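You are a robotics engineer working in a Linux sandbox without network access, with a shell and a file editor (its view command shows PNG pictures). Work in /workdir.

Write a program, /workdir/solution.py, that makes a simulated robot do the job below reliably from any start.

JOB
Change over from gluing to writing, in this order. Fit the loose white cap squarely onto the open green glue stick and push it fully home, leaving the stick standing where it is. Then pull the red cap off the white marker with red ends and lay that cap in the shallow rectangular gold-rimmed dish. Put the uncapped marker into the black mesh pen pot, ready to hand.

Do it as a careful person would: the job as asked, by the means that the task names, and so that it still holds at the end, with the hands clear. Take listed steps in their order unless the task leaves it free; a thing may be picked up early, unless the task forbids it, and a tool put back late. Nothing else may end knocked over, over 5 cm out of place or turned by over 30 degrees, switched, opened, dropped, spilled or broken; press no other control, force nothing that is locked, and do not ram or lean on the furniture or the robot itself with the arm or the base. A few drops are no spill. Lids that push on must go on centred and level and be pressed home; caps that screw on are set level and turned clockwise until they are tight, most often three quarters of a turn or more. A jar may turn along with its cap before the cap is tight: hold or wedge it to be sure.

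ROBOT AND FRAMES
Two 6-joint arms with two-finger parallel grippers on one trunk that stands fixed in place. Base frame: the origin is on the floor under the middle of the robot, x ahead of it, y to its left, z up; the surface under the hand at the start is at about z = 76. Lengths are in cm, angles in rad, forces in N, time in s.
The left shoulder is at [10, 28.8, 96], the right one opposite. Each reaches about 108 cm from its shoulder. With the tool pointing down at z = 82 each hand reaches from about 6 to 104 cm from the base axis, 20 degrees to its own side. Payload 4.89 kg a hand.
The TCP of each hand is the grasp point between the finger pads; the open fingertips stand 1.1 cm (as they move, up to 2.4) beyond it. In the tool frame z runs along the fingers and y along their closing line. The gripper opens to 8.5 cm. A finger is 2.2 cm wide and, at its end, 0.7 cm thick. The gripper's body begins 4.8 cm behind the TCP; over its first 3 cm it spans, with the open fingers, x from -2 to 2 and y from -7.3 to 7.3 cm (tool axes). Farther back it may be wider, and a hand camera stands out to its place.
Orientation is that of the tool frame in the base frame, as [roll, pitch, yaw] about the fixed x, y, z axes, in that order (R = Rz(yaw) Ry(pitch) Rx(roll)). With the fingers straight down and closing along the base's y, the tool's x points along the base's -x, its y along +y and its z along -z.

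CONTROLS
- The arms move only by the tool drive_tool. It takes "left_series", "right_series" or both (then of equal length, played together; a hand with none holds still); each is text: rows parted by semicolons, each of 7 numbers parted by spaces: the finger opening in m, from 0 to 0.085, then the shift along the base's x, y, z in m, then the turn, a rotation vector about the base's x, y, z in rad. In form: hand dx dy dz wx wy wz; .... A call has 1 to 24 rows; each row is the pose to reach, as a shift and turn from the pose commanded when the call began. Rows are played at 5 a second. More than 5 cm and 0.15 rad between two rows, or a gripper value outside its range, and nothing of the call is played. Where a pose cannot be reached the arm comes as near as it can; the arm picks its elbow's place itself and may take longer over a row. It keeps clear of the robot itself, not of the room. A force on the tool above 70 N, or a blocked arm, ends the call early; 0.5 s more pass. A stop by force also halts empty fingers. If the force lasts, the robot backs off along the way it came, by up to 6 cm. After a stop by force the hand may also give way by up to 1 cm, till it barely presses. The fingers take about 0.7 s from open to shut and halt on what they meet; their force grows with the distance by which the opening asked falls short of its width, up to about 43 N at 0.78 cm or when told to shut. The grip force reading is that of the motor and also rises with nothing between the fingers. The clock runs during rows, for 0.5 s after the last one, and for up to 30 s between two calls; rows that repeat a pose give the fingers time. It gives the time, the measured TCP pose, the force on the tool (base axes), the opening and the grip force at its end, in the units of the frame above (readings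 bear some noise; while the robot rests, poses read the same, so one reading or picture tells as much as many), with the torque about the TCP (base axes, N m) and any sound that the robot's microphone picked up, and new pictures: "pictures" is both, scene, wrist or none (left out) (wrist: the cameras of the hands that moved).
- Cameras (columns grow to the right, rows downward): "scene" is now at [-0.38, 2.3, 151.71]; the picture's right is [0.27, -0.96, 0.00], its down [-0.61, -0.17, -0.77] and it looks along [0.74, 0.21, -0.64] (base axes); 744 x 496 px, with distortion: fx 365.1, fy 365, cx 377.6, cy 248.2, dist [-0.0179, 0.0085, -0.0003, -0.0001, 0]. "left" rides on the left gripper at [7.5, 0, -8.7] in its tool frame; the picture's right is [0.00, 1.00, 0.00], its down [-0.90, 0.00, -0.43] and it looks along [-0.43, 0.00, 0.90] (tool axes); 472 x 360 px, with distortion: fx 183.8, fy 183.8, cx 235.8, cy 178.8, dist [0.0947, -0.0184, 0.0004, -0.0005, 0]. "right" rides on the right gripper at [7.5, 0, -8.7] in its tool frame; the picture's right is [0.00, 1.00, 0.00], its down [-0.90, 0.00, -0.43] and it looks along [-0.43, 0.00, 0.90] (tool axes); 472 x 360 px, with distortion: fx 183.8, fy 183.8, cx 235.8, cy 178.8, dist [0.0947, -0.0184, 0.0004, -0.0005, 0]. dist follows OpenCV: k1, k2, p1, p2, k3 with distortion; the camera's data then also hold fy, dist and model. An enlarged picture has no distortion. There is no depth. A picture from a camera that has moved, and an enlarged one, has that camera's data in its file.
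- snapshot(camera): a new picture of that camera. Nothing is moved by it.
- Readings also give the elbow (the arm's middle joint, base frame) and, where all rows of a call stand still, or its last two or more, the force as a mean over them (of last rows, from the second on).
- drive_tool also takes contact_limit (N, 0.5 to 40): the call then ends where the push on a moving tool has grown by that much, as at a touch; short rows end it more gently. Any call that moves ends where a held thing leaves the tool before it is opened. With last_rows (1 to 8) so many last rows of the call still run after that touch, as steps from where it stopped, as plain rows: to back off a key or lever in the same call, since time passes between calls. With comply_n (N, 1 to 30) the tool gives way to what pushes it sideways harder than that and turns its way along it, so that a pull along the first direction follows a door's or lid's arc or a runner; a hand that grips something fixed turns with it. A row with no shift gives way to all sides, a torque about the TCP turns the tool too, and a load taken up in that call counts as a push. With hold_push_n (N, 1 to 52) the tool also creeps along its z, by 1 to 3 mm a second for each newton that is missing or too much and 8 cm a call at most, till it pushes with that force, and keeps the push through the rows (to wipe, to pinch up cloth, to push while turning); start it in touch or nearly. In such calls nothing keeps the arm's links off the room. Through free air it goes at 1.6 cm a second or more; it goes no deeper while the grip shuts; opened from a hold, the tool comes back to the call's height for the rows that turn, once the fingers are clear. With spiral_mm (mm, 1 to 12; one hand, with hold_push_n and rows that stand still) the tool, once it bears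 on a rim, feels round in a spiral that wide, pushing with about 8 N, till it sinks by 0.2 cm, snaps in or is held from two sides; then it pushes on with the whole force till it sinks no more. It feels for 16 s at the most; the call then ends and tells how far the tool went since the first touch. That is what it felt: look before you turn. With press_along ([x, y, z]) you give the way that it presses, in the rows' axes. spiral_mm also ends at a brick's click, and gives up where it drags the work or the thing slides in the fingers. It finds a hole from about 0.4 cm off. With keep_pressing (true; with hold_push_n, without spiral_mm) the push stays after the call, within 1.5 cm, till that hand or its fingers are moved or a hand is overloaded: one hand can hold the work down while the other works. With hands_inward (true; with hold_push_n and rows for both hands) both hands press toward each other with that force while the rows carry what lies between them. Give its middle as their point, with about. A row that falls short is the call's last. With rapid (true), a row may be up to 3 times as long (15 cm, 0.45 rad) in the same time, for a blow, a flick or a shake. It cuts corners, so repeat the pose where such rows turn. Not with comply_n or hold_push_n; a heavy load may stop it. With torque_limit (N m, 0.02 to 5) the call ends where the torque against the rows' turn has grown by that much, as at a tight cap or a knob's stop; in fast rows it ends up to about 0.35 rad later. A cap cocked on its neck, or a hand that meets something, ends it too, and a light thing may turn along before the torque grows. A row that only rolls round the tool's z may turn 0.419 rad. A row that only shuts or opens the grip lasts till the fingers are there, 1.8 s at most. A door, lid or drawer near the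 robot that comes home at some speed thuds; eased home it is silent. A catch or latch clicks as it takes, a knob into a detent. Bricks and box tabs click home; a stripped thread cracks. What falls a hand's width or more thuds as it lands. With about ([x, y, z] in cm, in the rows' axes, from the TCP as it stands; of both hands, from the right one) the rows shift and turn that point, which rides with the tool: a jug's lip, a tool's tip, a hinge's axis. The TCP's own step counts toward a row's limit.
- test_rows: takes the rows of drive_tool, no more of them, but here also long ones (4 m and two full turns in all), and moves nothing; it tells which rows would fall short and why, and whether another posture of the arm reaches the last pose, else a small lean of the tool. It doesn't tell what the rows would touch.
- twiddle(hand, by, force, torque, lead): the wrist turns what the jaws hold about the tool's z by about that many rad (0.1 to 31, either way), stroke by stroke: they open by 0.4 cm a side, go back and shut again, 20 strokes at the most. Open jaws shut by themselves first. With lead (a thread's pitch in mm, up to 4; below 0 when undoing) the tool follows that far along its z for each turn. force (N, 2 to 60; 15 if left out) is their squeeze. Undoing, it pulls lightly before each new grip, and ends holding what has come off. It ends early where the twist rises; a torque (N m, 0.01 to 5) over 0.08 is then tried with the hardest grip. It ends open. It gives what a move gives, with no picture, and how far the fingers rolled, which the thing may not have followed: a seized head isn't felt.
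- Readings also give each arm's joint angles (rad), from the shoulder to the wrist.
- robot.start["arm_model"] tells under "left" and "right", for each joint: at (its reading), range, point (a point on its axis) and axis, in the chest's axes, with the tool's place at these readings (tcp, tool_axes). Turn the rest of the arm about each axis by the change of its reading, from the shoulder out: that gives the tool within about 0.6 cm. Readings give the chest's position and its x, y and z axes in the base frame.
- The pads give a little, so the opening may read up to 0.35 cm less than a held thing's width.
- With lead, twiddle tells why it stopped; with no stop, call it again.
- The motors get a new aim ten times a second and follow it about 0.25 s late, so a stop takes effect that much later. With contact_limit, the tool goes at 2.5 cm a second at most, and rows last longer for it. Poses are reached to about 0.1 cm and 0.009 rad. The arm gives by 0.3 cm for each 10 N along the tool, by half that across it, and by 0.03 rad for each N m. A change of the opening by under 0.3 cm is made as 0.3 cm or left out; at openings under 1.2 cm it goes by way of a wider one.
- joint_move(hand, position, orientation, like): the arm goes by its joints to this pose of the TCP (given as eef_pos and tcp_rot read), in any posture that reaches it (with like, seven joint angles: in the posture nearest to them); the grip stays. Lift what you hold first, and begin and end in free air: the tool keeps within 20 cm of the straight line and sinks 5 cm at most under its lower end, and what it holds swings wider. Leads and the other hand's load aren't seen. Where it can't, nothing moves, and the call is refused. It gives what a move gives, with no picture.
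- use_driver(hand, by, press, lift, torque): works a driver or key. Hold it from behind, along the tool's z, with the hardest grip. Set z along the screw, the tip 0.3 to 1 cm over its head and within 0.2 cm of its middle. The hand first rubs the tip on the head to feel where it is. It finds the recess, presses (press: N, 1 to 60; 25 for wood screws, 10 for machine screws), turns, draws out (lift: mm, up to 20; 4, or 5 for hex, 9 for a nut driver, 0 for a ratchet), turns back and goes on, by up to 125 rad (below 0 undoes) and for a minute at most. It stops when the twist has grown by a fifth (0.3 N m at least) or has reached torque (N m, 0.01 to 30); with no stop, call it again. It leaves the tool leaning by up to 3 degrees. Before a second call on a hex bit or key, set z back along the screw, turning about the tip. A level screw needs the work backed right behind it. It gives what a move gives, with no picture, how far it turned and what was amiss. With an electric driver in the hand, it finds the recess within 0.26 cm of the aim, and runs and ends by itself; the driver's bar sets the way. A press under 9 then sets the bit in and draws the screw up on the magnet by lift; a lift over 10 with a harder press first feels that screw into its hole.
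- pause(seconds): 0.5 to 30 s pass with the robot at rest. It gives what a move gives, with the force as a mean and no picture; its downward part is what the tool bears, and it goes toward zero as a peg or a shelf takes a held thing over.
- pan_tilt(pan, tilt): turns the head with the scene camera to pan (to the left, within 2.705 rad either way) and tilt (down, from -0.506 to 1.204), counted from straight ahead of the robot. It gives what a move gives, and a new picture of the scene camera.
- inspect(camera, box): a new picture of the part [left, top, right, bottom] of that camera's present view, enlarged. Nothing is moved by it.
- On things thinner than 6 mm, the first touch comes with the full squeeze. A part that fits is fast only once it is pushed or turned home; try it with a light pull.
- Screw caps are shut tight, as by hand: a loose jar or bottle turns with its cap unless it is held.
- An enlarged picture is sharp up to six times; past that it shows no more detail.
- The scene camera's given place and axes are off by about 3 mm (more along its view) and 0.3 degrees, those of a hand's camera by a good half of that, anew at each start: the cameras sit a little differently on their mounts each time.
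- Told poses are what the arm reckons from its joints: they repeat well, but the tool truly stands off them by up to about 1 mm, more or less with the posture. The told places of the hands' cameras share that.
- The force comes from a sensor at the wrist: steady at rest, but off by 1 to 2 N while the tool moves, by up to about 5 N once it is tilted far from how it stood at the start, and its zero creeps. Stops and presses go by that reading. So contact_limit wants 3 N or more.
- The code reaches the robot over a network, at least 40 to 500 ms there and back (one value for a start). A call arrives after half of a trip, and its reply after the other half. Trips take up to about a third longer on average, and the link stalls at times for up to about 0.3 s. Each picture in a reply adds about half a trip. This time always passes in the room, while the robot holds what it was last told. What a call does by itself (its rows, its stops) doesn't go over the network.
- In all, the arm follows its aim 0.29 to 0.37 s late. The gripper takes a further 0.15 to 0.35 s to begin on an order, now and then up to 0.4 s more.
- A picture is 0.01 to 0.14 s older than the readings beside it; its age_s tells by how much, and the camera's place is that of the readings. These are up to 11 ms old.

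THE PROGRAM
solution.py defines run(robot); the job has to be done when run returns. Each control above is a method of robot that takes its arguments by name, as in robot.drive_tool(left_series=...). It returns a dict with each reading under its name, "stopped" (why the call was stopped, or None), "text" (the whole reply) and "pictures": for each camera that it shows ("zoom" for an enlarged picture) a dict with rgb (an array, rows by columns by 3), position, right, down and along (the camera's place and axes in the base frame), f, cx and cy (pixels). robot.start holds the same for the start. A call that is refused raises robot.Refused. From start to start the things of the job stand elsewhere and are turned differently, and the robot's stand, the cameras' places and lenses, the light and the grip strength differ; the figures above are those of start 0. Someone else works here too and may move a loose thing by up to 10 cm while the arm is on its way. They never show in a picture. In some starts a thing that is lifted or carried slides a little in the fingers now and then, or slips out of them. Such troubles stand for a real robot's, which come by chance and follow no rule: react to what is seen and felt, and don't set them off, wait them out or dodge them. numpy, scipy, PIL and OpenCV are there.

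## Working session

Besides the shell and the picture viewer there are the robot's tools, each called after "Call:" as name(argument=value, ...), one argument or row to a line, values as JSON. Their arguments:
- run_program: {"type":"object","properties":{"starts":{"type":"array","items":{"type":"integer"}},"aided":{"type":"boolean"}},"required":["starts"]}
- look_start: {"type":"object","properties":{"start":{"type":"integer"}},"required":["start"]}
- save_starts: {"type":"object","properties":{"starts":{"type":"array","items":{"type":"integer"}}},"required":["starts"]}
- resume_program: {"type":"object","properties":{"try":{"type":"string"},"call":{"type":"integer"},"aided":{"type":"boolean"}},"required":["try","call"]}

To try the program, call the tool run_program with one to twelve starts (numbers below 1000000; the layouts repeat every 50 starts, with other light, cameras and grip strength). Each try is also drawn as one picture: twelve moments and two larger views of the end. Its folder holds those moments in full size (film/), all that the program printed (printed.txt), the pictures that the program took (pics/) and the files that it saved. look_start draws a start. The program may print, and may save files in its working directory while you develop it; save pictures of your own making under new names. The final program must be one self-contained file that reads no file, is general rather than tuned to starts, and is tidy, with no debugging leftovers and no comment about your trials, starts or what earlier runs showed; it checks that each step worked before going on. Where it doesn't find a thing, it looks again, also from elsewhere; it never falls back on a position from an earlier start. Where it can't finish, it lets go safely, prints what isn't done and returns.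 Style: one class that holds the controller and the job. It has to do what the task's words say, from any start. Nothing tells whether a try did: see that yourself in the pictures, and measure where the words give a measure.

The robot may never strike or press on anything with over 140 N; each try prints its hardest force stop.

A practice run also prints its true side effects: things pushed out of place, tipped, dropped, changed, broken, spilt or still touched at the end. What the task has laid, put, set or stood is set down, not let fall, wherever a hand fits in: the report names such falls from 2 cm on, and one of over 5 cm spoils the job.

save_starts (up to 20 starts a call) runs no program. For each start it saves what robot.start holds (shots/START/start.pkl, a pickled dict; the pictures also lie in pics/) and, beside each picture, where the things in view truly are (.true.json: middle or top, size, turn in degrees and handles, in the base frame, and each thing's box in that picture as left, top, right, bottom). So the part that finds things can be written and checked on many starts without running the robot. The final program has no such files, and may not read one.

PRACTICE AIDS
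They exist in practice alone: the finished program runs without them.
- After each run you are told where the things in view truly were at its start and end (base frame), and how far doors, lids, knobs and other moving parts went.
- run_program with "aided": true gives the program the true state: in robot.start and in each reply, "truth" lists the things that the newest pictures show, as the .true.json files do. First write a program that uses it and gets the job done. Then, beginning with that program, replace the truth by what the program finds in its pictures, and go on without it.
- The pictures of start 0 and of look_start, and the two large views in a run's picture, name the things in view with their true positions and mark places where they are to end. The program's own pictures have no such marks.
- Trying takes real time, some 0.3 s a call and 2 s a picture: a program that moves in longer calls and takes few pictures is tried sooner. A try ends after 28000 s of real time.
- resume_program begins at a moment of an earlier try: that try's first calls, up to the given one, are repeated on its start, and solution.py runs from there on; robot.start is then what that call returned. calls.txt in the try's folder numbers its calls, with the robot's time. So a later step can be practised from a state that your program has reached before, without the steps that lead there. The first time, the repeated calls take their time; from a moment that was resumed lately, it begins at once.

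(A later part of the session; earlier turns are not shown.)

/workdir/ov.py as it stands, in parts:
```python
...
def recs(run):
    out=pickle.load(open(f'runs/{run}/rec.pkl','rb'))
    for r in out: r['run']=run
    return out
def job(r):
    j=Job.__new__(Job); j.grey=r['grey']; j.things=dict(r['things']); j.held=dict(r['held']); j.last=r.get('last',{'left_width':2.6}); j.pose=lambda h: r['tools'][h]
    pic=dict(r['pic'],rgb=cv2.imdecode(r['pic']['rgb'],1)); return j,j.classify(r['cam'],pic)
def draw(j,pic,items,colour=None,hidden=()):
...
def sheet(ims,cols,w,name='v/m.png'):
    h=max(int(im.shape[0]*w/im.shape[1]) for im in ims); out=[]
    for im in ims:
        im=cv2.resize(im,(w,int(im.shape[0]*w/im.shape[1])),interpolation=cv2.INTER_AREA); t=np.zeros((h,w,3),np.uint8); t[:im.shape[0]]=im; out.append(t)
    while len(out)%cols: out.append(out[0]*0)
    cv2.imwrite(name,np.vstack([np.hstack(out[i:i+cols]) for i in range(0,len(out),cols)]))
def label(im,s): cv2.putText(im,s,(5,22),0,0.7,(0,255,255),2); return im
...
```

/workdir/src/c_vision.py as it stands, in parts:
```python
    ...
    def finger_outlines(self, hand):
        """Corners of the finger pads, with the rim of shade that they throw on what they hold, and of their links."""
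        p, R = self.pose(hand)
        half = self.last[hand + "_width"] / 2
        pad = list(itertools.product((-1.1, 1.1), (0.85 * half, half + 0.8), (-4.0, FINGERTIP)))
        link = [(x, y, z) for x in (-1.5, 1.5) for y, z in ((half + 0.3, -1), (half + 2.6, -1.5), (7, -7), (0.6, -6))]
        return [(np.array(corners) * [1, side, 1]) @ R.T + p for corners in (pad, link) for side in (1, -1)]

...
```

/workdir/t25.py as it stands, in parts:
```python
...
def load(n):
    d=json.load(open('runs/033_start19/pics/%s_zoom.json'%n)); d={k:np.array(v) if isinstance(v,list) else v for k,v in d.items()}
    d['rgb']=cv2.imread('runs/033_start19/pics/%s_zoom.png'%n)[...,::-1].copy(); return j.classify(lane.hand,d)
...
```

```bash
cd /workdir && cat src/x_dev.py ov.py sm.sh lg.sh rs.sh src/z_resume.py t27.py t29.py t31.py; ls runs | tail -8; ls runs/038* | head -30
```

```text
# ---- dev ----
import pickle, time
NAMES = {'stick': 'glue stick', 'capped stick': 'glue stick', 'lid': 'glue stick cap', 'marker': 'red marker', 'bare marker': 'red marker',
         'cap': 'red marker cap', 'pot': 'pen pot', 'dish': 'gold-rimmed dish'}
MID = {'stick': 4.15, 'capped stick': 4.15, 'lid': 1.35, 'marker': 6.1, 'bare marker': 6.1, 'cap': 1.85, 'pot': 4.9, 'dish': -0.9}
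np.set_printoptions(precision=2, suppress=True, linewidth=170)
PASSIVE = False
STATE = None
LOG = open('log.txt', 'w')
class Dev(Job):
    records = []; n = 0; T = {}; quality = 0
    def log(self, *a): print('%3d %4.0f' % (self.n, self.last['time_s']), *a, file=LOG, flush=True)
    def call(self, name, **k):
        self.states[self.n] = self.dump()
        r = Job.call(self, name, **k); self.n += 1
        if r.get('truth'): self.T = {t['name']: t for t in r['truth']}
        h = [l for l in r['text'].split('\n') if 'heard' in l]
        if r.get('stopped') or h: self.log('   ', (r.get('stopped') or '')[:90], *h)
        return r
    states = {}
    def dump(self):
        slim = lambda p: dict(p, rgb=p['rgb'].shape)
        d = {a: b for a, b in self.__dict__.items() if a not in ('robot', 'last', 'pic', 'T')}
        d['head'] = slim(d['head']); d['mounts'] = {h: slim(m) for h, m in d['mounts'].items()}
        if 'lane_now' in d: d['lane_now'] = tuple(d['lane_now'])
        return pickle.dumps(d)
    def err(self, name, pose):
        t = self.T.get(NAMES[name])
        if t is None: return 'notruth'
        return '%s tilt %s' % (pose[0] + MID[name] * pose[1][:, 2] - t['centre'], t['tilt'])
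    def look(self, camera, points=None):
        p = Job.look(self, camera, points); self.pic = p; self.cam = camera
        return p
    def keep(self, tag, **k):
        p = {a: b for a, b in self.pic.items() if a not in ('colours', 'tones')}
        p['rgb'] = cv2.imencode('.png', p['rgb'])[1]
        self.records.append(dict(tag=tag, n=self.n, pic=p, cam=self.cam, grey=self.grey, T=dict(self.T), things=dict(self.things), held=dict(self.held),
                                 last={k: v for k, v in self.last.items() if 'width' in k}, tools={h: self.pose(h) for h in HANDS}, **k))
    def keep_pair(self, pictures, lane):
        for p in pictures: self.pic = p; self.keep('pair', lane=tuple(lane), red=np.int8(100 * p['colours']['red']))
    def fit(self, *a, **k):
        r = Job.fit(self, *a, **k); self.fitted = r; return r
    def measure(self, name, camera, pose):
        ok = Job.measure(self, name, camera, pose)
        self.log('measure', name, camera, 'q %.2f s %.0f' % self.fitted[1:], 'z', self.fitted[0][1][:, 2], '' if ok else 'REJECT', self.err(name, self.fitted[0]))
        self.keep('measure', name=name, pose=pose)
        return ok
    def take(self, hand, name, pose):
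        try: Job.take(self, hand, name, pose)
        finally: self.log('take', hand, name, 'w', self.last[hand + '_width'], 'F', self.last[hand + '_grasp_force'], self.err(name, self.in_hand(hand)) if hand in self.held else '')
    def check_hold(self, hand, *a, **k):
        name, before = self.held[hand][0], self.in_hand(hand)
        d = Job.check_hold(self, hand, *a, **k); p, R = self.held[hand][1]
        self.log('hold', hand, name, 'moved %.2f q %.2f s %.0f' % (d, *self.fitted[1:]), p, 'ang %.1f' % np.degrees(np.arctan2(R[0, 2], R[2, 2])), 'err', self.err(name, self.in_hand(hand)))
        self.keep('hold', hand=hand, name=name, before=before, items=[(name, self.in_hand(hand))], hidden=k.get('hidden', a[1] if len(a) > 1 else ()))
        if PASSIVE and 'marker' in name: self.held[hand] = name, compose(inverse(self.pose(hand)), before); return 0.0
        return d
    def dev_aim(self, hand, lid, stick, a, b):
        self.keep('aim', items=[('lid', lid), ('stick', stick)]); self.log('aim %.2f %.2f' % (a, b), 'lid', self.err('lid', lid), 'stick', self.err('stick', stick), 'off', stick[0] - lid[0])
    def dev_gap(self, holder, tag):
        a = OTHER[holder]; cap, mk = self.in_hand(a), self.in_hand(holder)
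        pic = self.look(a, np.vstack([self.outline('cap', cap), self.outline('cap', (cap[0] - 3 * cap[1][:, 2], cap[1]))]))
        self.keep('gap', items=[('cap', cap), ('bare marker', mk)], holder=holder, told=self.gap(holder))
        t = self.T; d = np.array(t['red marker cap']['centre']) - t['red marker']['centre'] if 'red marker cap' in t and 'red marker' in t else np.zeros(3)
        self.log('gap', tag, 'told %.2f' % self.gap(holder), 'true %.2f' % (np.linalg.norm(d) - 5.3), 'w', self.last[a + '_width'], self.last[holder + '_width'])
    def dev_state(self, lane, tag, picture=False):
        h = lane.hand; p, R = self.pose(h); nib = p + R @ lane.nib
        if picture:
            self.look(h, np.vstack([at_height(lane.entry, 78) + 2 * X + 4 * RING, nib + 2 * RING])); self.keep('state', what=tag, lane=tuple(lane), items=[('bare marker', self.in_hand(h))])
        d = self.T.get('gold-rimmed dish'); c = self.T.get('red marker cap'); m = self.T.get('red marker')
        f = lambda v: '(%.1f %.1f %.2f)' % (v[0] - d['centre'][0] + 5.6, (v[1] - d['centre'][1]) * INWARD[h] + 7.9, v[2])
        self.log(tag, 'nib', f(nib), 'cap', c and '%s %s %s' % (f(c['centre']), c['tilt'], c['yaw']), 'mk', m and m['tilt'], self.err('bare marker', self.in_hand(h)) if picture else '')
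    def travel(self, hand, *a, **k):
        self.slope = []; Job.travel(self, hand, *a, **k)
    def play(self, paths, *a, **k):
        for h, path in paths.items():
            if self.held.get(h, [0])[0] == 'bare marker' and len(path) > 15 and not getattr(self, 'laid', 0):
                s = [-np.degrees(np.arcsin((R @ self.held[h][1][1])[2, 2])) for p, R in path]
                if max(s) > 17 and max(s) < 50: self.log('slope', min(s), max(s))
        return Job.play(self, paths, *a, **k)
    def lay_cap(self, hand):
        Job.lay_cap(self, hand); self.laid = 1
    def dev_offset(self, attempt): return np.zeros(3)
def run(robot):
    if STATE:
        import base64
        j = Dev.__new__(Dev); j.__dict__.update(pickle.loads(base64.b64decode(STATE))); j.robot = robot; j.last = robot.start
        for p in [j.head, *j.mounts.values()]: p['rgb'] = np.zeros(p['rgb'], np.uint8)
        if hasattr(j, 'lane_now'): j.lane_now = Lane(*j.lane_now)
    else: j = Dev(robot)
    try: j.run()
    except Exception as e:
        import traceback; j.log(traceback.format_exc()); print("EXC", e)
    finally:
        pickle.dump(j.records, open('rec.pkl', 'wb')); j.states[j.n] = j.dump(); pickle.dump(j.states, open('states.pkl', 'wb')); j.log('cpu %.0f' % time.process_time())
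import sys,pickle,cv2,numpy as np
def load():
    g={}; exec(''.join(open('src/'+f).read() for f in ('a_head.py','b_motion.py','c_vision.py','d_grip.py','e_glue.py','f_marker.py')),g); return g
G=load(); globals().update({k:v for k,v in G.items() if not k.startswith('__')})
NAMES = {'stick': 'glue stick', 'capped stick': 'glue stick', 'lid': 'glue stick cap', 'marker': 'red marker', 'bare marker': 'red marker','cap': 'red marker cap', 'pot': 'pen pot', 'dish': 'gold-rimmed dish'}
MID = {'stick': 4.15, 'capped stick': 4.15, 'lid': 1.35, 'marker': 6.1, 'bare marker': 6.1, 'cap': 1.85, 'pot': 4.9, 'dish': -0.9}
np.set_printoptions(precision=2,suppress=True,linewidth=170)
def recs(run):
    out=pickle.load(open(f'runs/{run}/rec.pkl','rb'))
    for r in out: r['run']=run
    return out
def job(r):
    j=Job.__new__(Job); j.grey=r['grey']; j.things=dict(r['things']); j.held=dict(r['held']); j.last=r.get('last',{'left_width':2.6}); j.pose=lambda h: r['tools'][h]
    pic=dict(r['pic'],rgb=cv2.imdecode(r['pic']['rgb'],1)); return j,j.classify(r['cam'],pic)
def draw(j,pic,items,colour=None,hidden=()):
    im=(255*(pic['rgb'][...,::-1]/255.)**0.7).astype(np.uint8).copy()
    for name,pose in items:
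        if name in('dish','pot'):
            h=cv2.convexHull(np.round(16*project(pic,j.outline(name,pose))).astype(np.int32)); cv2.polylines(im,[h],True,(0,255,0),1,cv2.LINE_AA,4)
        else:
            for u in project(pic,j.edges(name,pose,pic,hidden)[0]@pose[1].T+pose[0]): cv2.circle(im,tuple(int(v) for v in np.round(16*u)),14,(0,0,255) if 'mark' not in name and name!='cap' else (0,255,0),-1,cv2.LINE_AA,4)
    if colour:
        c=np.clip(pic['colours'][colour]*127+128,0,255).astype(np.uint8); im=np.hstack([im,np.dstack([c]*3)])
    return im
def err(r,name,pose):
    t=r['T'].get(NAMES[name]); return None if t is None else pose[0]+MID[name]*pose[1][:,2]-t['centre']
def sheet(ims,cols,w,name='v/m.png'):
    h=max(int(im.shape[0]*w/im.shape[1]) for im in ims); out=[]
    for im in ims:
        im=cv2.resize(im,(w,int(im.shape[0]*w/im.shape[1])),interpolation=cv2.INTER_AREA); t=np.zeros((h,w,3),np.uint8); t[:im.shape[0]]=im; out.append(t)
    while len(out)%cols: out.append(out[0]*0)
    cv2.imwrite(name,np.vstack([np.hstack(out[i:i+cols]) for i in range(0,len(out),cols)]))
def label(im,s): cv2.putText(im,s,(5,22),0,0.7,(0,255,255),2); return im
if __name__=='__main__':
    ims=[]; mask=sys.argv[1][-1]=='m'
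    for a in sys.argv[3:]:
        run,ns=a.split(':')
        for r in recs(run):
            if str(r['n']) in ns.split(','):
                j,pic=job(r)
                if r['tag']=='measure':
                    n=r['name']; j.look=lambda *a: pic; j.measure(n,r['cam'],r['pose']); pose,q,sh=j.fitted
                    ims.append(label(draw(j,pic,[(n,pose)],KINDS[n].parts[0].colour if mask else None,j.others(n,r['cam'])),'%s %d %s %.2f %.2f'%(run[:3]+run[9:],r['n'],n,q,sh))); print(run,r['n'],n,err(r,n,pose))
                else: ims.append(label(draw(j,pic,r.get('items',[])),'%s %d'%(run,r['n'])))
    sheet(ims,int(sys.argv[1].strip('m')),int(sys.argv[2]))
#!/bin/bash
# compact summary of dev runs
for r in runs/$1*; do echo "== $r"; python3 - $r <<'P'
import sys,re
out=[]
for l in open(sys.argv[1]+'/log.txt'):
    l=l.rstrip(); n=l[:3].strip(); t=l[9:]
    if t.startswith('hold ') and ' moved ' in t:
        m=float(t.split('moved ')[1].split()[0]); q=float(t.split(' q ')[1].split()[0]); e=re.search(r'err \[(.*?)\]',t); e=max(abs(float(x)) for x in e.group(1).split()) if e else 0
        if m>0.3 or e>0.3 or q<0.4: out.append('%s %s'%(n,re.sub(r' +',' ',t)[:110]))
    elif t.startswith('measure'):
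        e=re.search(r'\]  ?(REJECT )?\[(.*?)\]',t); e=max(abs(float(x)) for x in e.group(2).split()) if e else 0
        if 'REJECT' in t or e>(1.2 if 'scene' in t else 0.4): out.append('%s %s'%(n,re.sub(r' +',' ',t)[:110]))
    elif t.startswith(('TROUBLE','slope','top','touch','stripped','pushed nib','inset','cpu','pot floor')): out.append('%s %s'%(n,re.sub(r' +',' ',t.split(' [')[0] if t.startswith(('touch','inset','pot')) else t)[:90]))
    elif t.startswith('lane'): out.append('lane %.0f/%.1f'%tuple(map(float,t.split()[1:3])))
    elif t.startswith('gap'): out.append('gap '+t.split()[5])
    elif t.startswith('hold ('): out.append(t.split('),')[1].strip(' )'))
    elif t.startswith('cap q'): out.append(t[:10])
    elif t.startswith('in pot'): out.append(t)
    elif 'stopped' in t and 'as much as was asked' not in t: out.append('%s %s'%(n,t.strip()[:100]))
    elif 'Error' in l or 'File' in l: out.append(l)
print('; '.join(out))
P
done
#!/bin/bash
# lg.sh pattern run...
p=$1; shift; for d in "$@"; do for r in runs/${d}*; do echo "== $r"; grep -E "$p" $r/log.txt | cut -c1-200; done; done
#!/bin/bash
# rs.sh SRCFILE RUN CALL : build solution.py that resumes with the job's state of that moment
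cd /workdir; ./mk.sh $1; python3 - "$2" "$3" <<'P'
import sys,pickle,base64
st=pickle.load(open('runs/%s/states.pkl'%sys.argv[1],'rb'))[int(sys.argv[2])]
s=open('solution.py').read().replace('STATE = None','STATE = %r'%base64.b64encode(st).decode()); open('solution.py','w').write(s)
P

ARM = {'point': [[6.0, -42.0, 0.0], [-0.84, -30.01, 0.0], [-0.84, -30.01, 0.0], [11.02, -38.33, 42.05], [44.96, -18.95, 45.1], [38.67, -7.93, 45.1], [47.37, -2.98, 35.11]], 'axis': [[0.0, 0.0, 1.0], [-0.4957, 0.8685, 0.0], [0.0, 0.0, 0.0], [-0.4957, 0.8685, 0.0], [0.4957, -0.8685, 0.0], [-0.8685, -0.4957, -0.0008], [0.0015, -0.0011, -1.0]], 'range': [[-2.9671, 2.9671], [-1.6581, 1.9548], [0.0, 0.0], [0.0349, 2.8623], [-1.1519, 4.7648], [-2.9671, 2.9671], [-3.0543, 3.0543]], 'tcp': [47.39, -2.99, 20.9], 'tool_axes': [[-1.0, 0.0022, -0.0015], [0.0022, 1.0, -0.0011], [0.0015, -0.0011, -1.0]]}
def run(robot):
    robot.start.setdefault('arm_model', {'right': ARM})
    robot.start.setdefault('chest position', [0, 0, 96])
    Job(robot).run()
from ov import *
import glob,os,time
R=[]
for f in sorted(glob.glob('runs/*/rec.pkl')):
    run=f.split('/')[1]
    try: rs=recs(run)
    except Exception as e: continue
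    R+=[r for r in rs if r.get('tag')=='hold' and r.get('name')=='lid' and 'before' in r and 'last' in r]
print(len(R))
ims=[]
for r in R:
    j,pic=job(r); hand=r['hand']; before=r['before']; p,Rt=j.pose(hand); x,y,z=Rt.T
    hidden=[*r.get('hidden',[j.outline('stick',j.things['stick'])]),*j.finger_outlines(hand)]
    out=[]
    for off in [(0,0),(0.9,-1.7),(-0.8,1.6)]:
        b=(before[0]+off[0]*x+off[1]*z,before[1]); t=time.time()
        guesses=[(b[0]+a*x+c*z,b[1]) for a in np.arange(-1.6,1.61,0.1) for c in np.arange(-2.4,2.41,0.15)]
        pose,q,s=j.fit('lid',b,[pic],(x,z),(),hidden,guesses,float(sys.argv[1]))
        e=err(r,'lid',pose); out.append('%s q%.2f s%.0f'%(None if e is None else (e@Rt)[::2],q,s))
        if off==(0,0): ims.append(label(draw(j,pic,[('lid',pose)],'pale',hidden),r['run']))
    print(r['run'],r['n'],*out,'%.1fs'%(time.time()-t))
sheet(ims[-12:],3,600)
from ov import *
import glob,os,time
R=[]
for f in sorted(glob.glob('runs/%s*/rec.pkl'%sys.argv[1])):
    R+=[r for r in recs(f.split('/')[1]) if r.get('tag')=='hold' and 'marker' in r.get('name')]
rng=np.random.default_rng(1)
for r in R:
    hand=r['hand']; name=r['name']; out=[]
    for k in range(3):
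        j,pic=job(r); p,Rt=j.pose(hand); x,y,z=Rt.T; b=r['before']
        if k:
            d=rng.uniform(-1.3,1.3,2); piv=p+1.8*z; b=compose((piv+d[0]*x+d[1]*z,turn(rng.uniform(-.2,.2)*y)),(b[0]-piv,b[1]))
        j.held[hand]=name,compose(inverse((p,Rt)),b); t=time.time()
        m=j.check_hold(hand,pic,r['hidden']); e=err(r,name,j.in_hand(hand)); T=r['T'].get('red marker')
        tilt=np.degrees(np.arccos(j.in_hand(hand)[1][2,2]))
        out.append('m%.2f %s %+.0f |'%(m,None if e is None else (e@Rt)[::2],tilt-T['tilt']))
    print(r['run'][2:],r['n'],*out,'%.1fs'%(time.time()-t))
from ov import *
import glob
def rim(inset,dz=0):
    c=circle(24); pts=np.sign(c)*[*(DISH_HALF-DISH_CORNER),0]+(DISH_CORNER-inset)*c+dz*Z
    return strokes(list(zip(pts,np.roll(pts,-1,axis=0))))
ims=[]
for f in sorted(glob.glob('runs/03[78]*/rec.pkl')):
    seen=set()
    for r in recs(f.split('/')[1]):
        if r['tag']=='measure' and r['name']=='dish':
            key=(r['cam'],bool(r['held']),len(seen)>2 and r['run'].endswith('t6') and r['n'])
            if key in seen: continue
            seen.add(key)
            j,pic=job(r); j.look=lambda *a: pic; j.measure('dish',r['cam'],r['pose']); pose,q,_=j.fitted; out=[]
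            for inset in (0,0.25):
                p=pose; E=rim(inset)
                for blur in (0.25,0.1):
                    sc=j.edge_scorer(E,p,pic,blur); p=j.climb(sc,p,(X,Y),(Z,),0.0,blur,blur/10)
                out.append('%.2f %s'%(sc(p)/len(E[0]),err(r,'dish',p)[:2]))
            print(r['run'][2:],r['n'],r['cam'],'q%.2f'%q,err(r,'dish',pose)[:2],*out)
            if len(ims)<8 and r['run'][-1] in '18': ims.append(draw(j,pic,[]))
sheet(ims,3,560)
038_start10
038_start2
038_start4
038_start5
038_start6
038_start7
038_start8
038_start9
runs/038_start10:
calls.txt
film
film.png
log.txt
pics
printed.txt
rec.pkl
solution.py
states.pkl

runs/038_start2:
calls.txt
film
film.png
log.txt
pics
printed.txt
rec.pkl
solution.py
states.pkl

runs/038_start4:
calls.txt
film
film.png
log.txt
pics
printed.txt
rec.pkl
```

View /workdir/start0/pics/000_scene.png

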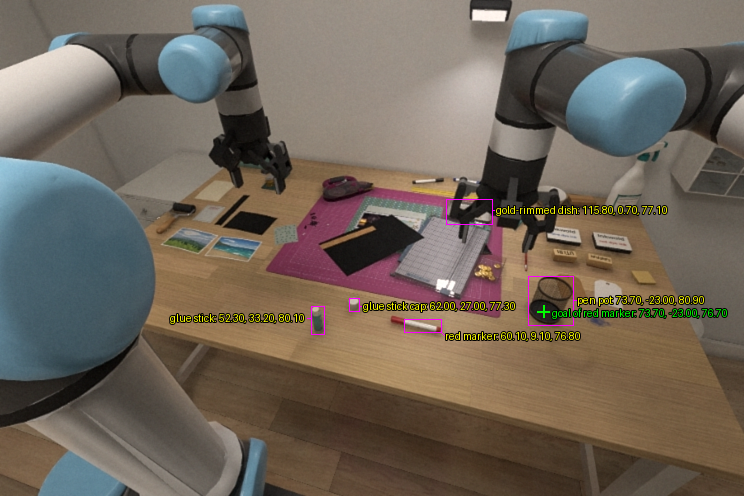

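```bash
cd /workdir && cat tru.py t16.py | head -60; python3 - <<'P'
import json,glob
for s in range(40):
    f=glob.glob(f'shots/{s}/pics/*scene*.true.json') or glob.glob(f'shots/{s}/*scene*.true.json')
    t=json.load(open(f[0])); t=t if isinstance(t,list) else t.get('things',t)
    d=[x for x in t if 'dish' in x['name']]
    print(s,[(x['name'],x.get('centre') or x.get('top'),x.get('yaw')) for x in d])
P
```

```text
import json,pickle,numpy as np
def truth(s):
    T={}
    for c in ['scene','left','right']:
        for t in json.load(open(f'shots/{s}/pics/000_{c}.true.json'))['things']: T[t['name']]=t
    return T
def start(s): return pickle.load(open(f'shots/{s}/start.pkl','rb'))
from t15 import *
import time
for s in range(40):
    j=mk(s); L=[]; j.log=lambda *a: L.append(a); t=time.time()
    try: hand,grip=j.choose_hold()
    except Trouble as e: print(s,e); continue
    lane,_=j.lane(hand,inverse(grip)); d=j.reach(lane,DEEP,j.stripping_height(lane,0))[1]
    A=OTHER[hand]; offers=list(j.marker_grips('marker',hand,grip))
    g,pose=j.best_pose(offers,3.4,['marker']); mkp=j.things.pop('marker')
    j.held[g]=('marker',compose(inverse(pose),mkp)); ax=j.held[g][1][1]
    cg=j.rod_grip((np.zeros(3),np.eye(3)),11.5,0,np.sign(ax[0,2]),CAP_R)
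    try: m=j.meeting(hand,{g:[inverse(j.held[g][1]),cg],hand:[grip,compose(grip,(-6*Z,np.eye(3)))]}); m=(m[0],round(azimuth(m[1][:,2]),1))
    except Trouble as e: m=[e]
    out=[s,*L[0][1][1:],'d %.1f slope %.0f'%(d,np.degrees(lane.slope)),g[0],'lean %.2f'%ax[2,2],*m]
    j.held={hand:('bare marker',inverse(grip))}
    ok=[o for o in j.pot_offers(hand) if (j.room_for(hand,o[1],3.0,['pot']) or 0)>0.1]
    out.append('pot %d'%len(ok))
    if not ok:
        g2=j.rod_grip((np.zeros(3),np.eye(3)),7.7,-0.9,-1,0.6)
        try: m=j.meeting(hand,{hand:[grip],A:[g2,compose(g2,(-6*Z,np.eye(3)))]}); m=(m[0],round(azimuth(m[1][:,2]),1))
        except Trouble as e: m=[e]
        j.held={A:('bare marker',inverse(g2))}
        ok=[o for o in j.pot_offers(A) if (j.room_for(A,o[1],3.0,['pot']) or 0)>0.1]; out+=[*m,len(ok)]
    print(*out,'%.0fs'%(time.time()-t))
0 [('gold-rimmed dish', [115.8, 0.7, 77.1], -90.0)]
1 [('gold-rimmed dish', [125.8, 0.7, 77.1], -90.0)]
2 [('gold-rimmed dish', [120.8, 5.7, 77.1], -90.0)]
3 [('gold-rimmed dish', [115.8, 0.7, 77.1], -90.0)]
4 [('gold-rimmed dish', [120.8, 5.7, 77.1], -90.0)]
5 [('gold-rimmed dish', [118.9, 4.0, 77.1], 91.0)]
6 [('gold-rimmed dish', [125.8, -4.3, 77.1], -90.0)]
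7 [('gold-rimmed dish', [120.8, 5.7, 77.1], -90.0)]
8 [('gold-rimmed dish', [125.5, -5.4, 77.1], -90.0)]
9 [('gold-rimmed dish', [120.8, 5.7, 77.1], -90.0)]
10 [('gold-rimmed dish', [125.8, 0.7, 77.1], -90.0)]
11 [('gold-rimmed dish', [130.4, -4.9, 77.1], -88.0)]
12 [('gold-rimmed dish', [125.8, -4.3, 77.1], -90.0)]
13 [('gold-rimmed dish', [125.8, -4.3, 77.1], -90.0)]
14 [('gold-rimmed dish', [125.8, 5.7, 77.1], -90.0)]
15 [('gold-rimmed dish', [120.8, 0.7, 77.1], -90.0)]
16 [('gold-rimmed dish', [120.8, 0.7, 77.1], -90.0)]
17 [('gold-rimmed dish', [125.8, 0.7, 77.1], -90.0)]
18 [('gold-rimmed dish', [120.8, 0.7, 77.1], -90.0)]
19 [('gold-rimmed dish', [125.8, 0.7, 77.1], -90.0)]
20 [('gold-rimmed dish', [125.8, -4.3, 77.1], -90.0)]
21 [('gold-rimmed dish', [125.8, 5.7, 77.1], -90.0)]
22 [('gold-rimmed dish', [125.8, 0.7, 77.1], -90.0)]
23 [('gold-rimmed dish', [120.8, -4.3, 77.1], -90.0)]
24 [('gold-rimmed dish', [115.8, 0.7, 77.1], -90.0)]
25 [('gold-rimmed dish', [120.8, -4.3, 77.1], -90.0)]
26 [('gold-rimmed dish', [130.2, 1.9, 77.1], 91.0)]
27 [('gold-rimmed dish', [120.8, 0.7, 77.1], -90.0)]
28 [('gold-rimmed dish', [125.8, -4.3, 77.1], -90.0)]
29 [('gold-rimmed dish', [120.8, 0.7, 77.1], -90.0)]
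30 [('gold-rimmed dish', [125.8, 0.7, 77.1], -90.0)]
31 [('gold-rimmed dish', [120.8, 5.7, 77.1], -90.0)]
32 [('gold-rimmed dish', [120.8, 5.7, 77.1], -90.0)]
33 [('gold-rimmed dish', [125.8, -4.3, 77.1], -90.0)]
34 [('gold-rimmed dish', [125.8, 0.7, 77.1], -90.0)]
35 [('gold-rimmed dish', [115.8, 0.7, 77.1], -90.0)]
36 [('gold-rimmed dish', [120.8, 0.7, 77.1], -90.0)]
37 [('gold-rimmed dish', [125.8, -4.3, 77.1], -90.0)]
38 [('gold-rimmed dish', [120.8, -4.3, 77.1], -90.0)]
39 [('gold-rimmed dish', [125.8, 0.7, 77.1], -90.0)]
```

```bash
cd /workdir && cp -r src old/src_v5 && grep -n "def check_hold" -A28 old/src_v4/c_vision.py; cat t30.py
```

```text
201:    def check_hold(self, hand, picture=None, hidden=()):
202-        """Measure how a thing lies between the fingers; gives how far it is from where it was taken to be."""
203-        name, before = self.held[hand][0], self.in_hand(hand)
204-        (p, R), foot, way = self.pose(hand), before[0], before[1][:, 2]
205-        x, y, z = R.T
206-        picture = picture or self.look(hand, self.outline(name, before))
207-        hidden = [*hidden, *self.finger_outlines(hand)]
208-        if "marker" in name:
209-            # Only the red ends count as colour, for the white barrel is often seen against something pale.
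210-            red, pivot = picture["colours"]["red"], foot + (p + 1.8 * z - foot) @ way * way
211-            picture = dict(picture, colours={"red": red, "pale": 5 * np.minimum(-red, 0)})
212-            guesses = [compose((pivot, turn(angle * y)), (foot + slide * way - pivot, before[1]))
213-                       for angle in np.arange(-0.4, 0.41, 0.02) for slide in np.arange(-1.2, 1.21, 0.2)]
214-            pose = self.fit(name, before, [picture], (x, y, z), (y, np.cross(y, way)), hidden, guesses, 0.02)[0]
215-        else:
216-            guesses = [(foot + a * x + b * z, before[1])
217-                       for a in np.arange(-0.7, 0.71, 0.05) for b in np.arange(-1.2, 1.21, 0.1)]
218-            pose = self.fit(name, before, [picture], (x, z), (), hidden, guesses)[0]
219-        moved = np.linalg.norm((self.outline(name, pose) - self.outline(name, before)) @ R[:, ::2], axis=1).max()
220-        if "marker" in name and moved < 0.36:
221-            return 0.0
222-        self.note_hold(hand, name, pose)
223-        return moved
224-
225-    def candidates(self, name, picture, zone, hidden, count=4):
226-        """A thing's likeliest poses in a zone (x from, x to, y from, y to)."""
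227-        part = KINDS[name].parts[0]
228-        key, pitch = part.outline.mean(axis=0), max(0.8, np.ptp(part.outline[:, 0]) / 6)
229-        grid = np.array(list(itertools.product(np.arange(*zone[:2], pitch), np.arange(*zone[2:], pitch), [0])))
from ov import *
import glob,os,time
R=[]
for pat in sys.argv[1:]:
  for f in sorted(glob.glob('runs/%s*/rec.pkl'%pat)):
    R+=[r for r in recs(f.split('/')[1]) if r.get('tag')=='hold' and 'marker' in r.get('name') and 'hidden' in r]
for r in R:
    hand=r['hand']; name=r['name']
    j,pic=job(r); p,Rt=j.pose(hand); x,y,z=Rt.T; b=r['before']
    j.held[hand]=name,compose(inverse((p,Rt)),b); F=[]
    j.fit=lambda *a: F.append(Job.fit(j,*a)) or F[-1]
    m=j.check_hold(hand,pic,r['hidden']); pose=F[0][0]; T=r['T'].get('red marker')
    pts=lambda q: q[0]+np.outer([0,6,KINDS[name].length],q[1][:,2])
    d=pts(pose)-pts(b); ray=pts(b)-pic['position']; ray/=np.linalg.norm(ray,axis=1,keepdims=True)
    print(r['run'][1:],r['n'],'m%.2f'%m,'across',(d*np.cross(ray,y)).sum(1),'along',(d*ray).sum(1),'before err',T and (err(r,name,b)@Rt)[::2])
```

```bash
cd /workdir && cat > t32.py <<'E'
from ov import *
import glob
ims=[]
for f in sorted(glob.glob('runs/03[78]*/rec.pkl')):
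    rs=[r for r in recs(f.split('/')[1]) if r.get('tag')=='hold' and 'marker' in r.get('name')]
    print(f,[(r['n'],r['hand'][0],r['name'][0]) for r in rs])
    if f.split('/')[1] in sys.argv[1:]:
        for r in rs[:8]:
            j,pic=job(r); ims.append(label(draw(j,pic,[(r['name'],r['before'])],None,[*r['hidden'],*j.finger_outlines(r['hand'])]),'%s %d'%(r['run'][9:],r['n'])))
sheet(ims,4,440)
E
python3 t32.py 038_start4 037_start1
```

```text
runs/037_start0/rec.pkl [(56, 'r', 'm'), (59, 'r', 'm'), (64, 'l', 'm'), (66, 'l', 'm'), (80, 'l', 'b'), (95, 'l', 'b')]
runs/037_start1/rec.pkl [(66, 'r', 'm'), (101, 'r', 'm'), (103, 'r', 'm'), (108, 'l', 'm'), (110, 'l', 'm'), (125, 'l', 'b'), (146, 'l', 'b')]
runs/037_start3/rec.pkl [(55, 'l', 'm'), (57, 'l', 'm'), (62, 'r', 'm'), (64, 'r', 'm'), (79, 'r', 'b'), (93, 'r', 'b'), (96, 'r', 'b')]
runs/038_start10/rec.pkl [(56, 'r', 'm'), (59, 'r', 'm'), (64, 'l', 'm'), (66, 'l', 'm'), (80, 'l', 'b'), (86, 'l', 'b'), (93, 'l', 'b'), (104, 'l', 'b')]
runs/038_start2/rec.pkl [(62, 'l', 'm'), (64, 'l', 'm'), (69, 'r', 'm'), (111, 'r', 'm'), (142, 'l', 'm'), (145, 'l', 'm'), (150, 'r', 'm'), (152, 'r', 'm'), (164, 'r', 'b'), (170, 'r', 'b'), (178, 'r', 'b'), (181, 'r', 'b'), (188, 'r', 'b'), (195, 'r', 'b'), (198, 'r', 'b'), (205, 'r', 'b'), (208, 'r', 'b'), (215, 'r', 'b')]
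runs/038_start4/rec.pkl [(55, 'r', 'm'), (58, 'r', 'm'), (63, 'l', 'm'), (65, 'l', 'm'), (77, 'l', 'b'), (84, 'l', 'b'), (93, 'l', 'b')]
runs/038_start5/rec.pkl [(55, 'l', 'm'), (57, 'l', 'm'), (62, 'r', 'm'), (64, 'r', 'm'), (78, 'r', 'b'), (85, 'r', 'b'), (93, 'r', 'b'), (96, 'r', 'b')]
runs/038_start6/rec.pkl [(54, 'r', 'm'), (57, 'r', 'm'), (62, 'l', 'm'), (64, 'l', 'm'), (75, 'l', 'b'), (82, 'l', 'b'), (89, 'l', 'b'), (98, 'l', 'b'), (111, 'l', 'b'), (121, 'l', 'b'), (134, 'l', 'b'), (147, 'l', 'b'), (160, 'l', 'b'), (173, 'l', 'b')]
runs/038_start7/rec.pkl [(87, 'r', 'm'), (90, 'r', 'm'), (95, 'l', 'm'), (97, 'l', 'm'), (108, 'l', 'b'), (115, 'l', 'b'), (122, 'l', 'b'), (129, 'l', 'b'), (134, 'l', 'b'), (141, 'l', 'b'), (148, 'l', 'b'), (153, 'l', 'b'), (160, 'l', 'b'), (170, 'l', 'b'), (183, 'l', 'b')]
runs/038_start8/rec.pkl [(54, 'l', 'm'), (56, 'l', 'm'), (61, 'r', 'm'), (63, 'r', 'm'), (75, 'r', 'b'), (83, 'r', 'b'), (86, 'r', 'b'), (96, 'r', 'b'), (106, 'r', 'b'), (116, 'r', 'b'), (126, 'r', 'b')]
runs/038_start9/rec.pkl []
```

View /workdir/v/m.png

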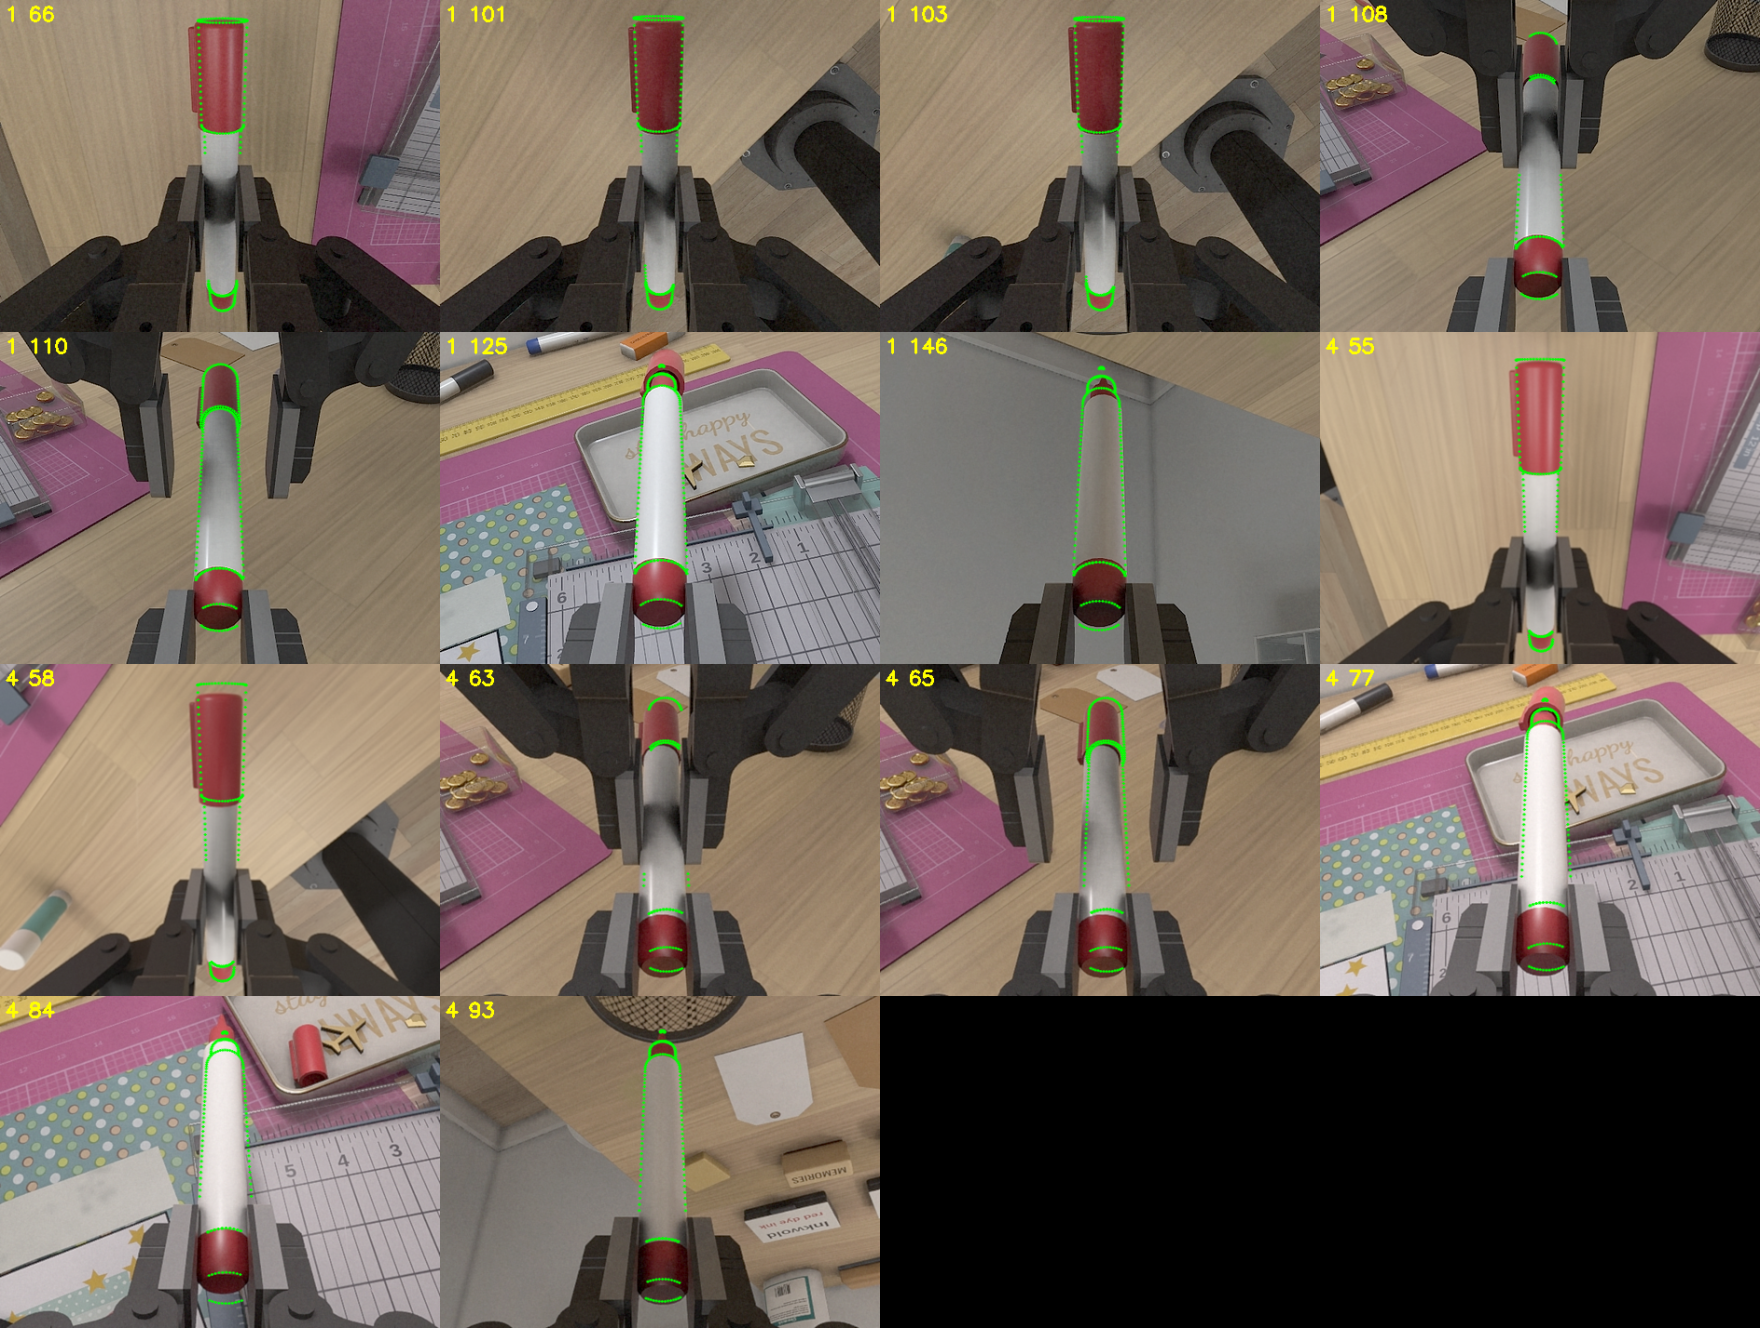

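```bash
cd /workdir && cat > t32.py <<'E'
from ov import *
import glob
ims=[]
for a in sys.argv[1:]:
    run,ns=a.split(':')
    for r in recs(run):
        if r.get('tag')=='hold' and str(r['n']) in ns.split(','):
            j,pic=job(r); ims.append(label(draw(j,pic,[(r['name'],r['before'])],'red',[*r['hidden'],*j.finger_outlines(r['hand'])]),'%s %d'%(r['run'][9:],r['n'])))
sheet(ims,2,800)
E
python3 t32.py 038_start2:69,150,164 038_start8:61,75,86 038_start10:64,93
```

```text
(no output)
```

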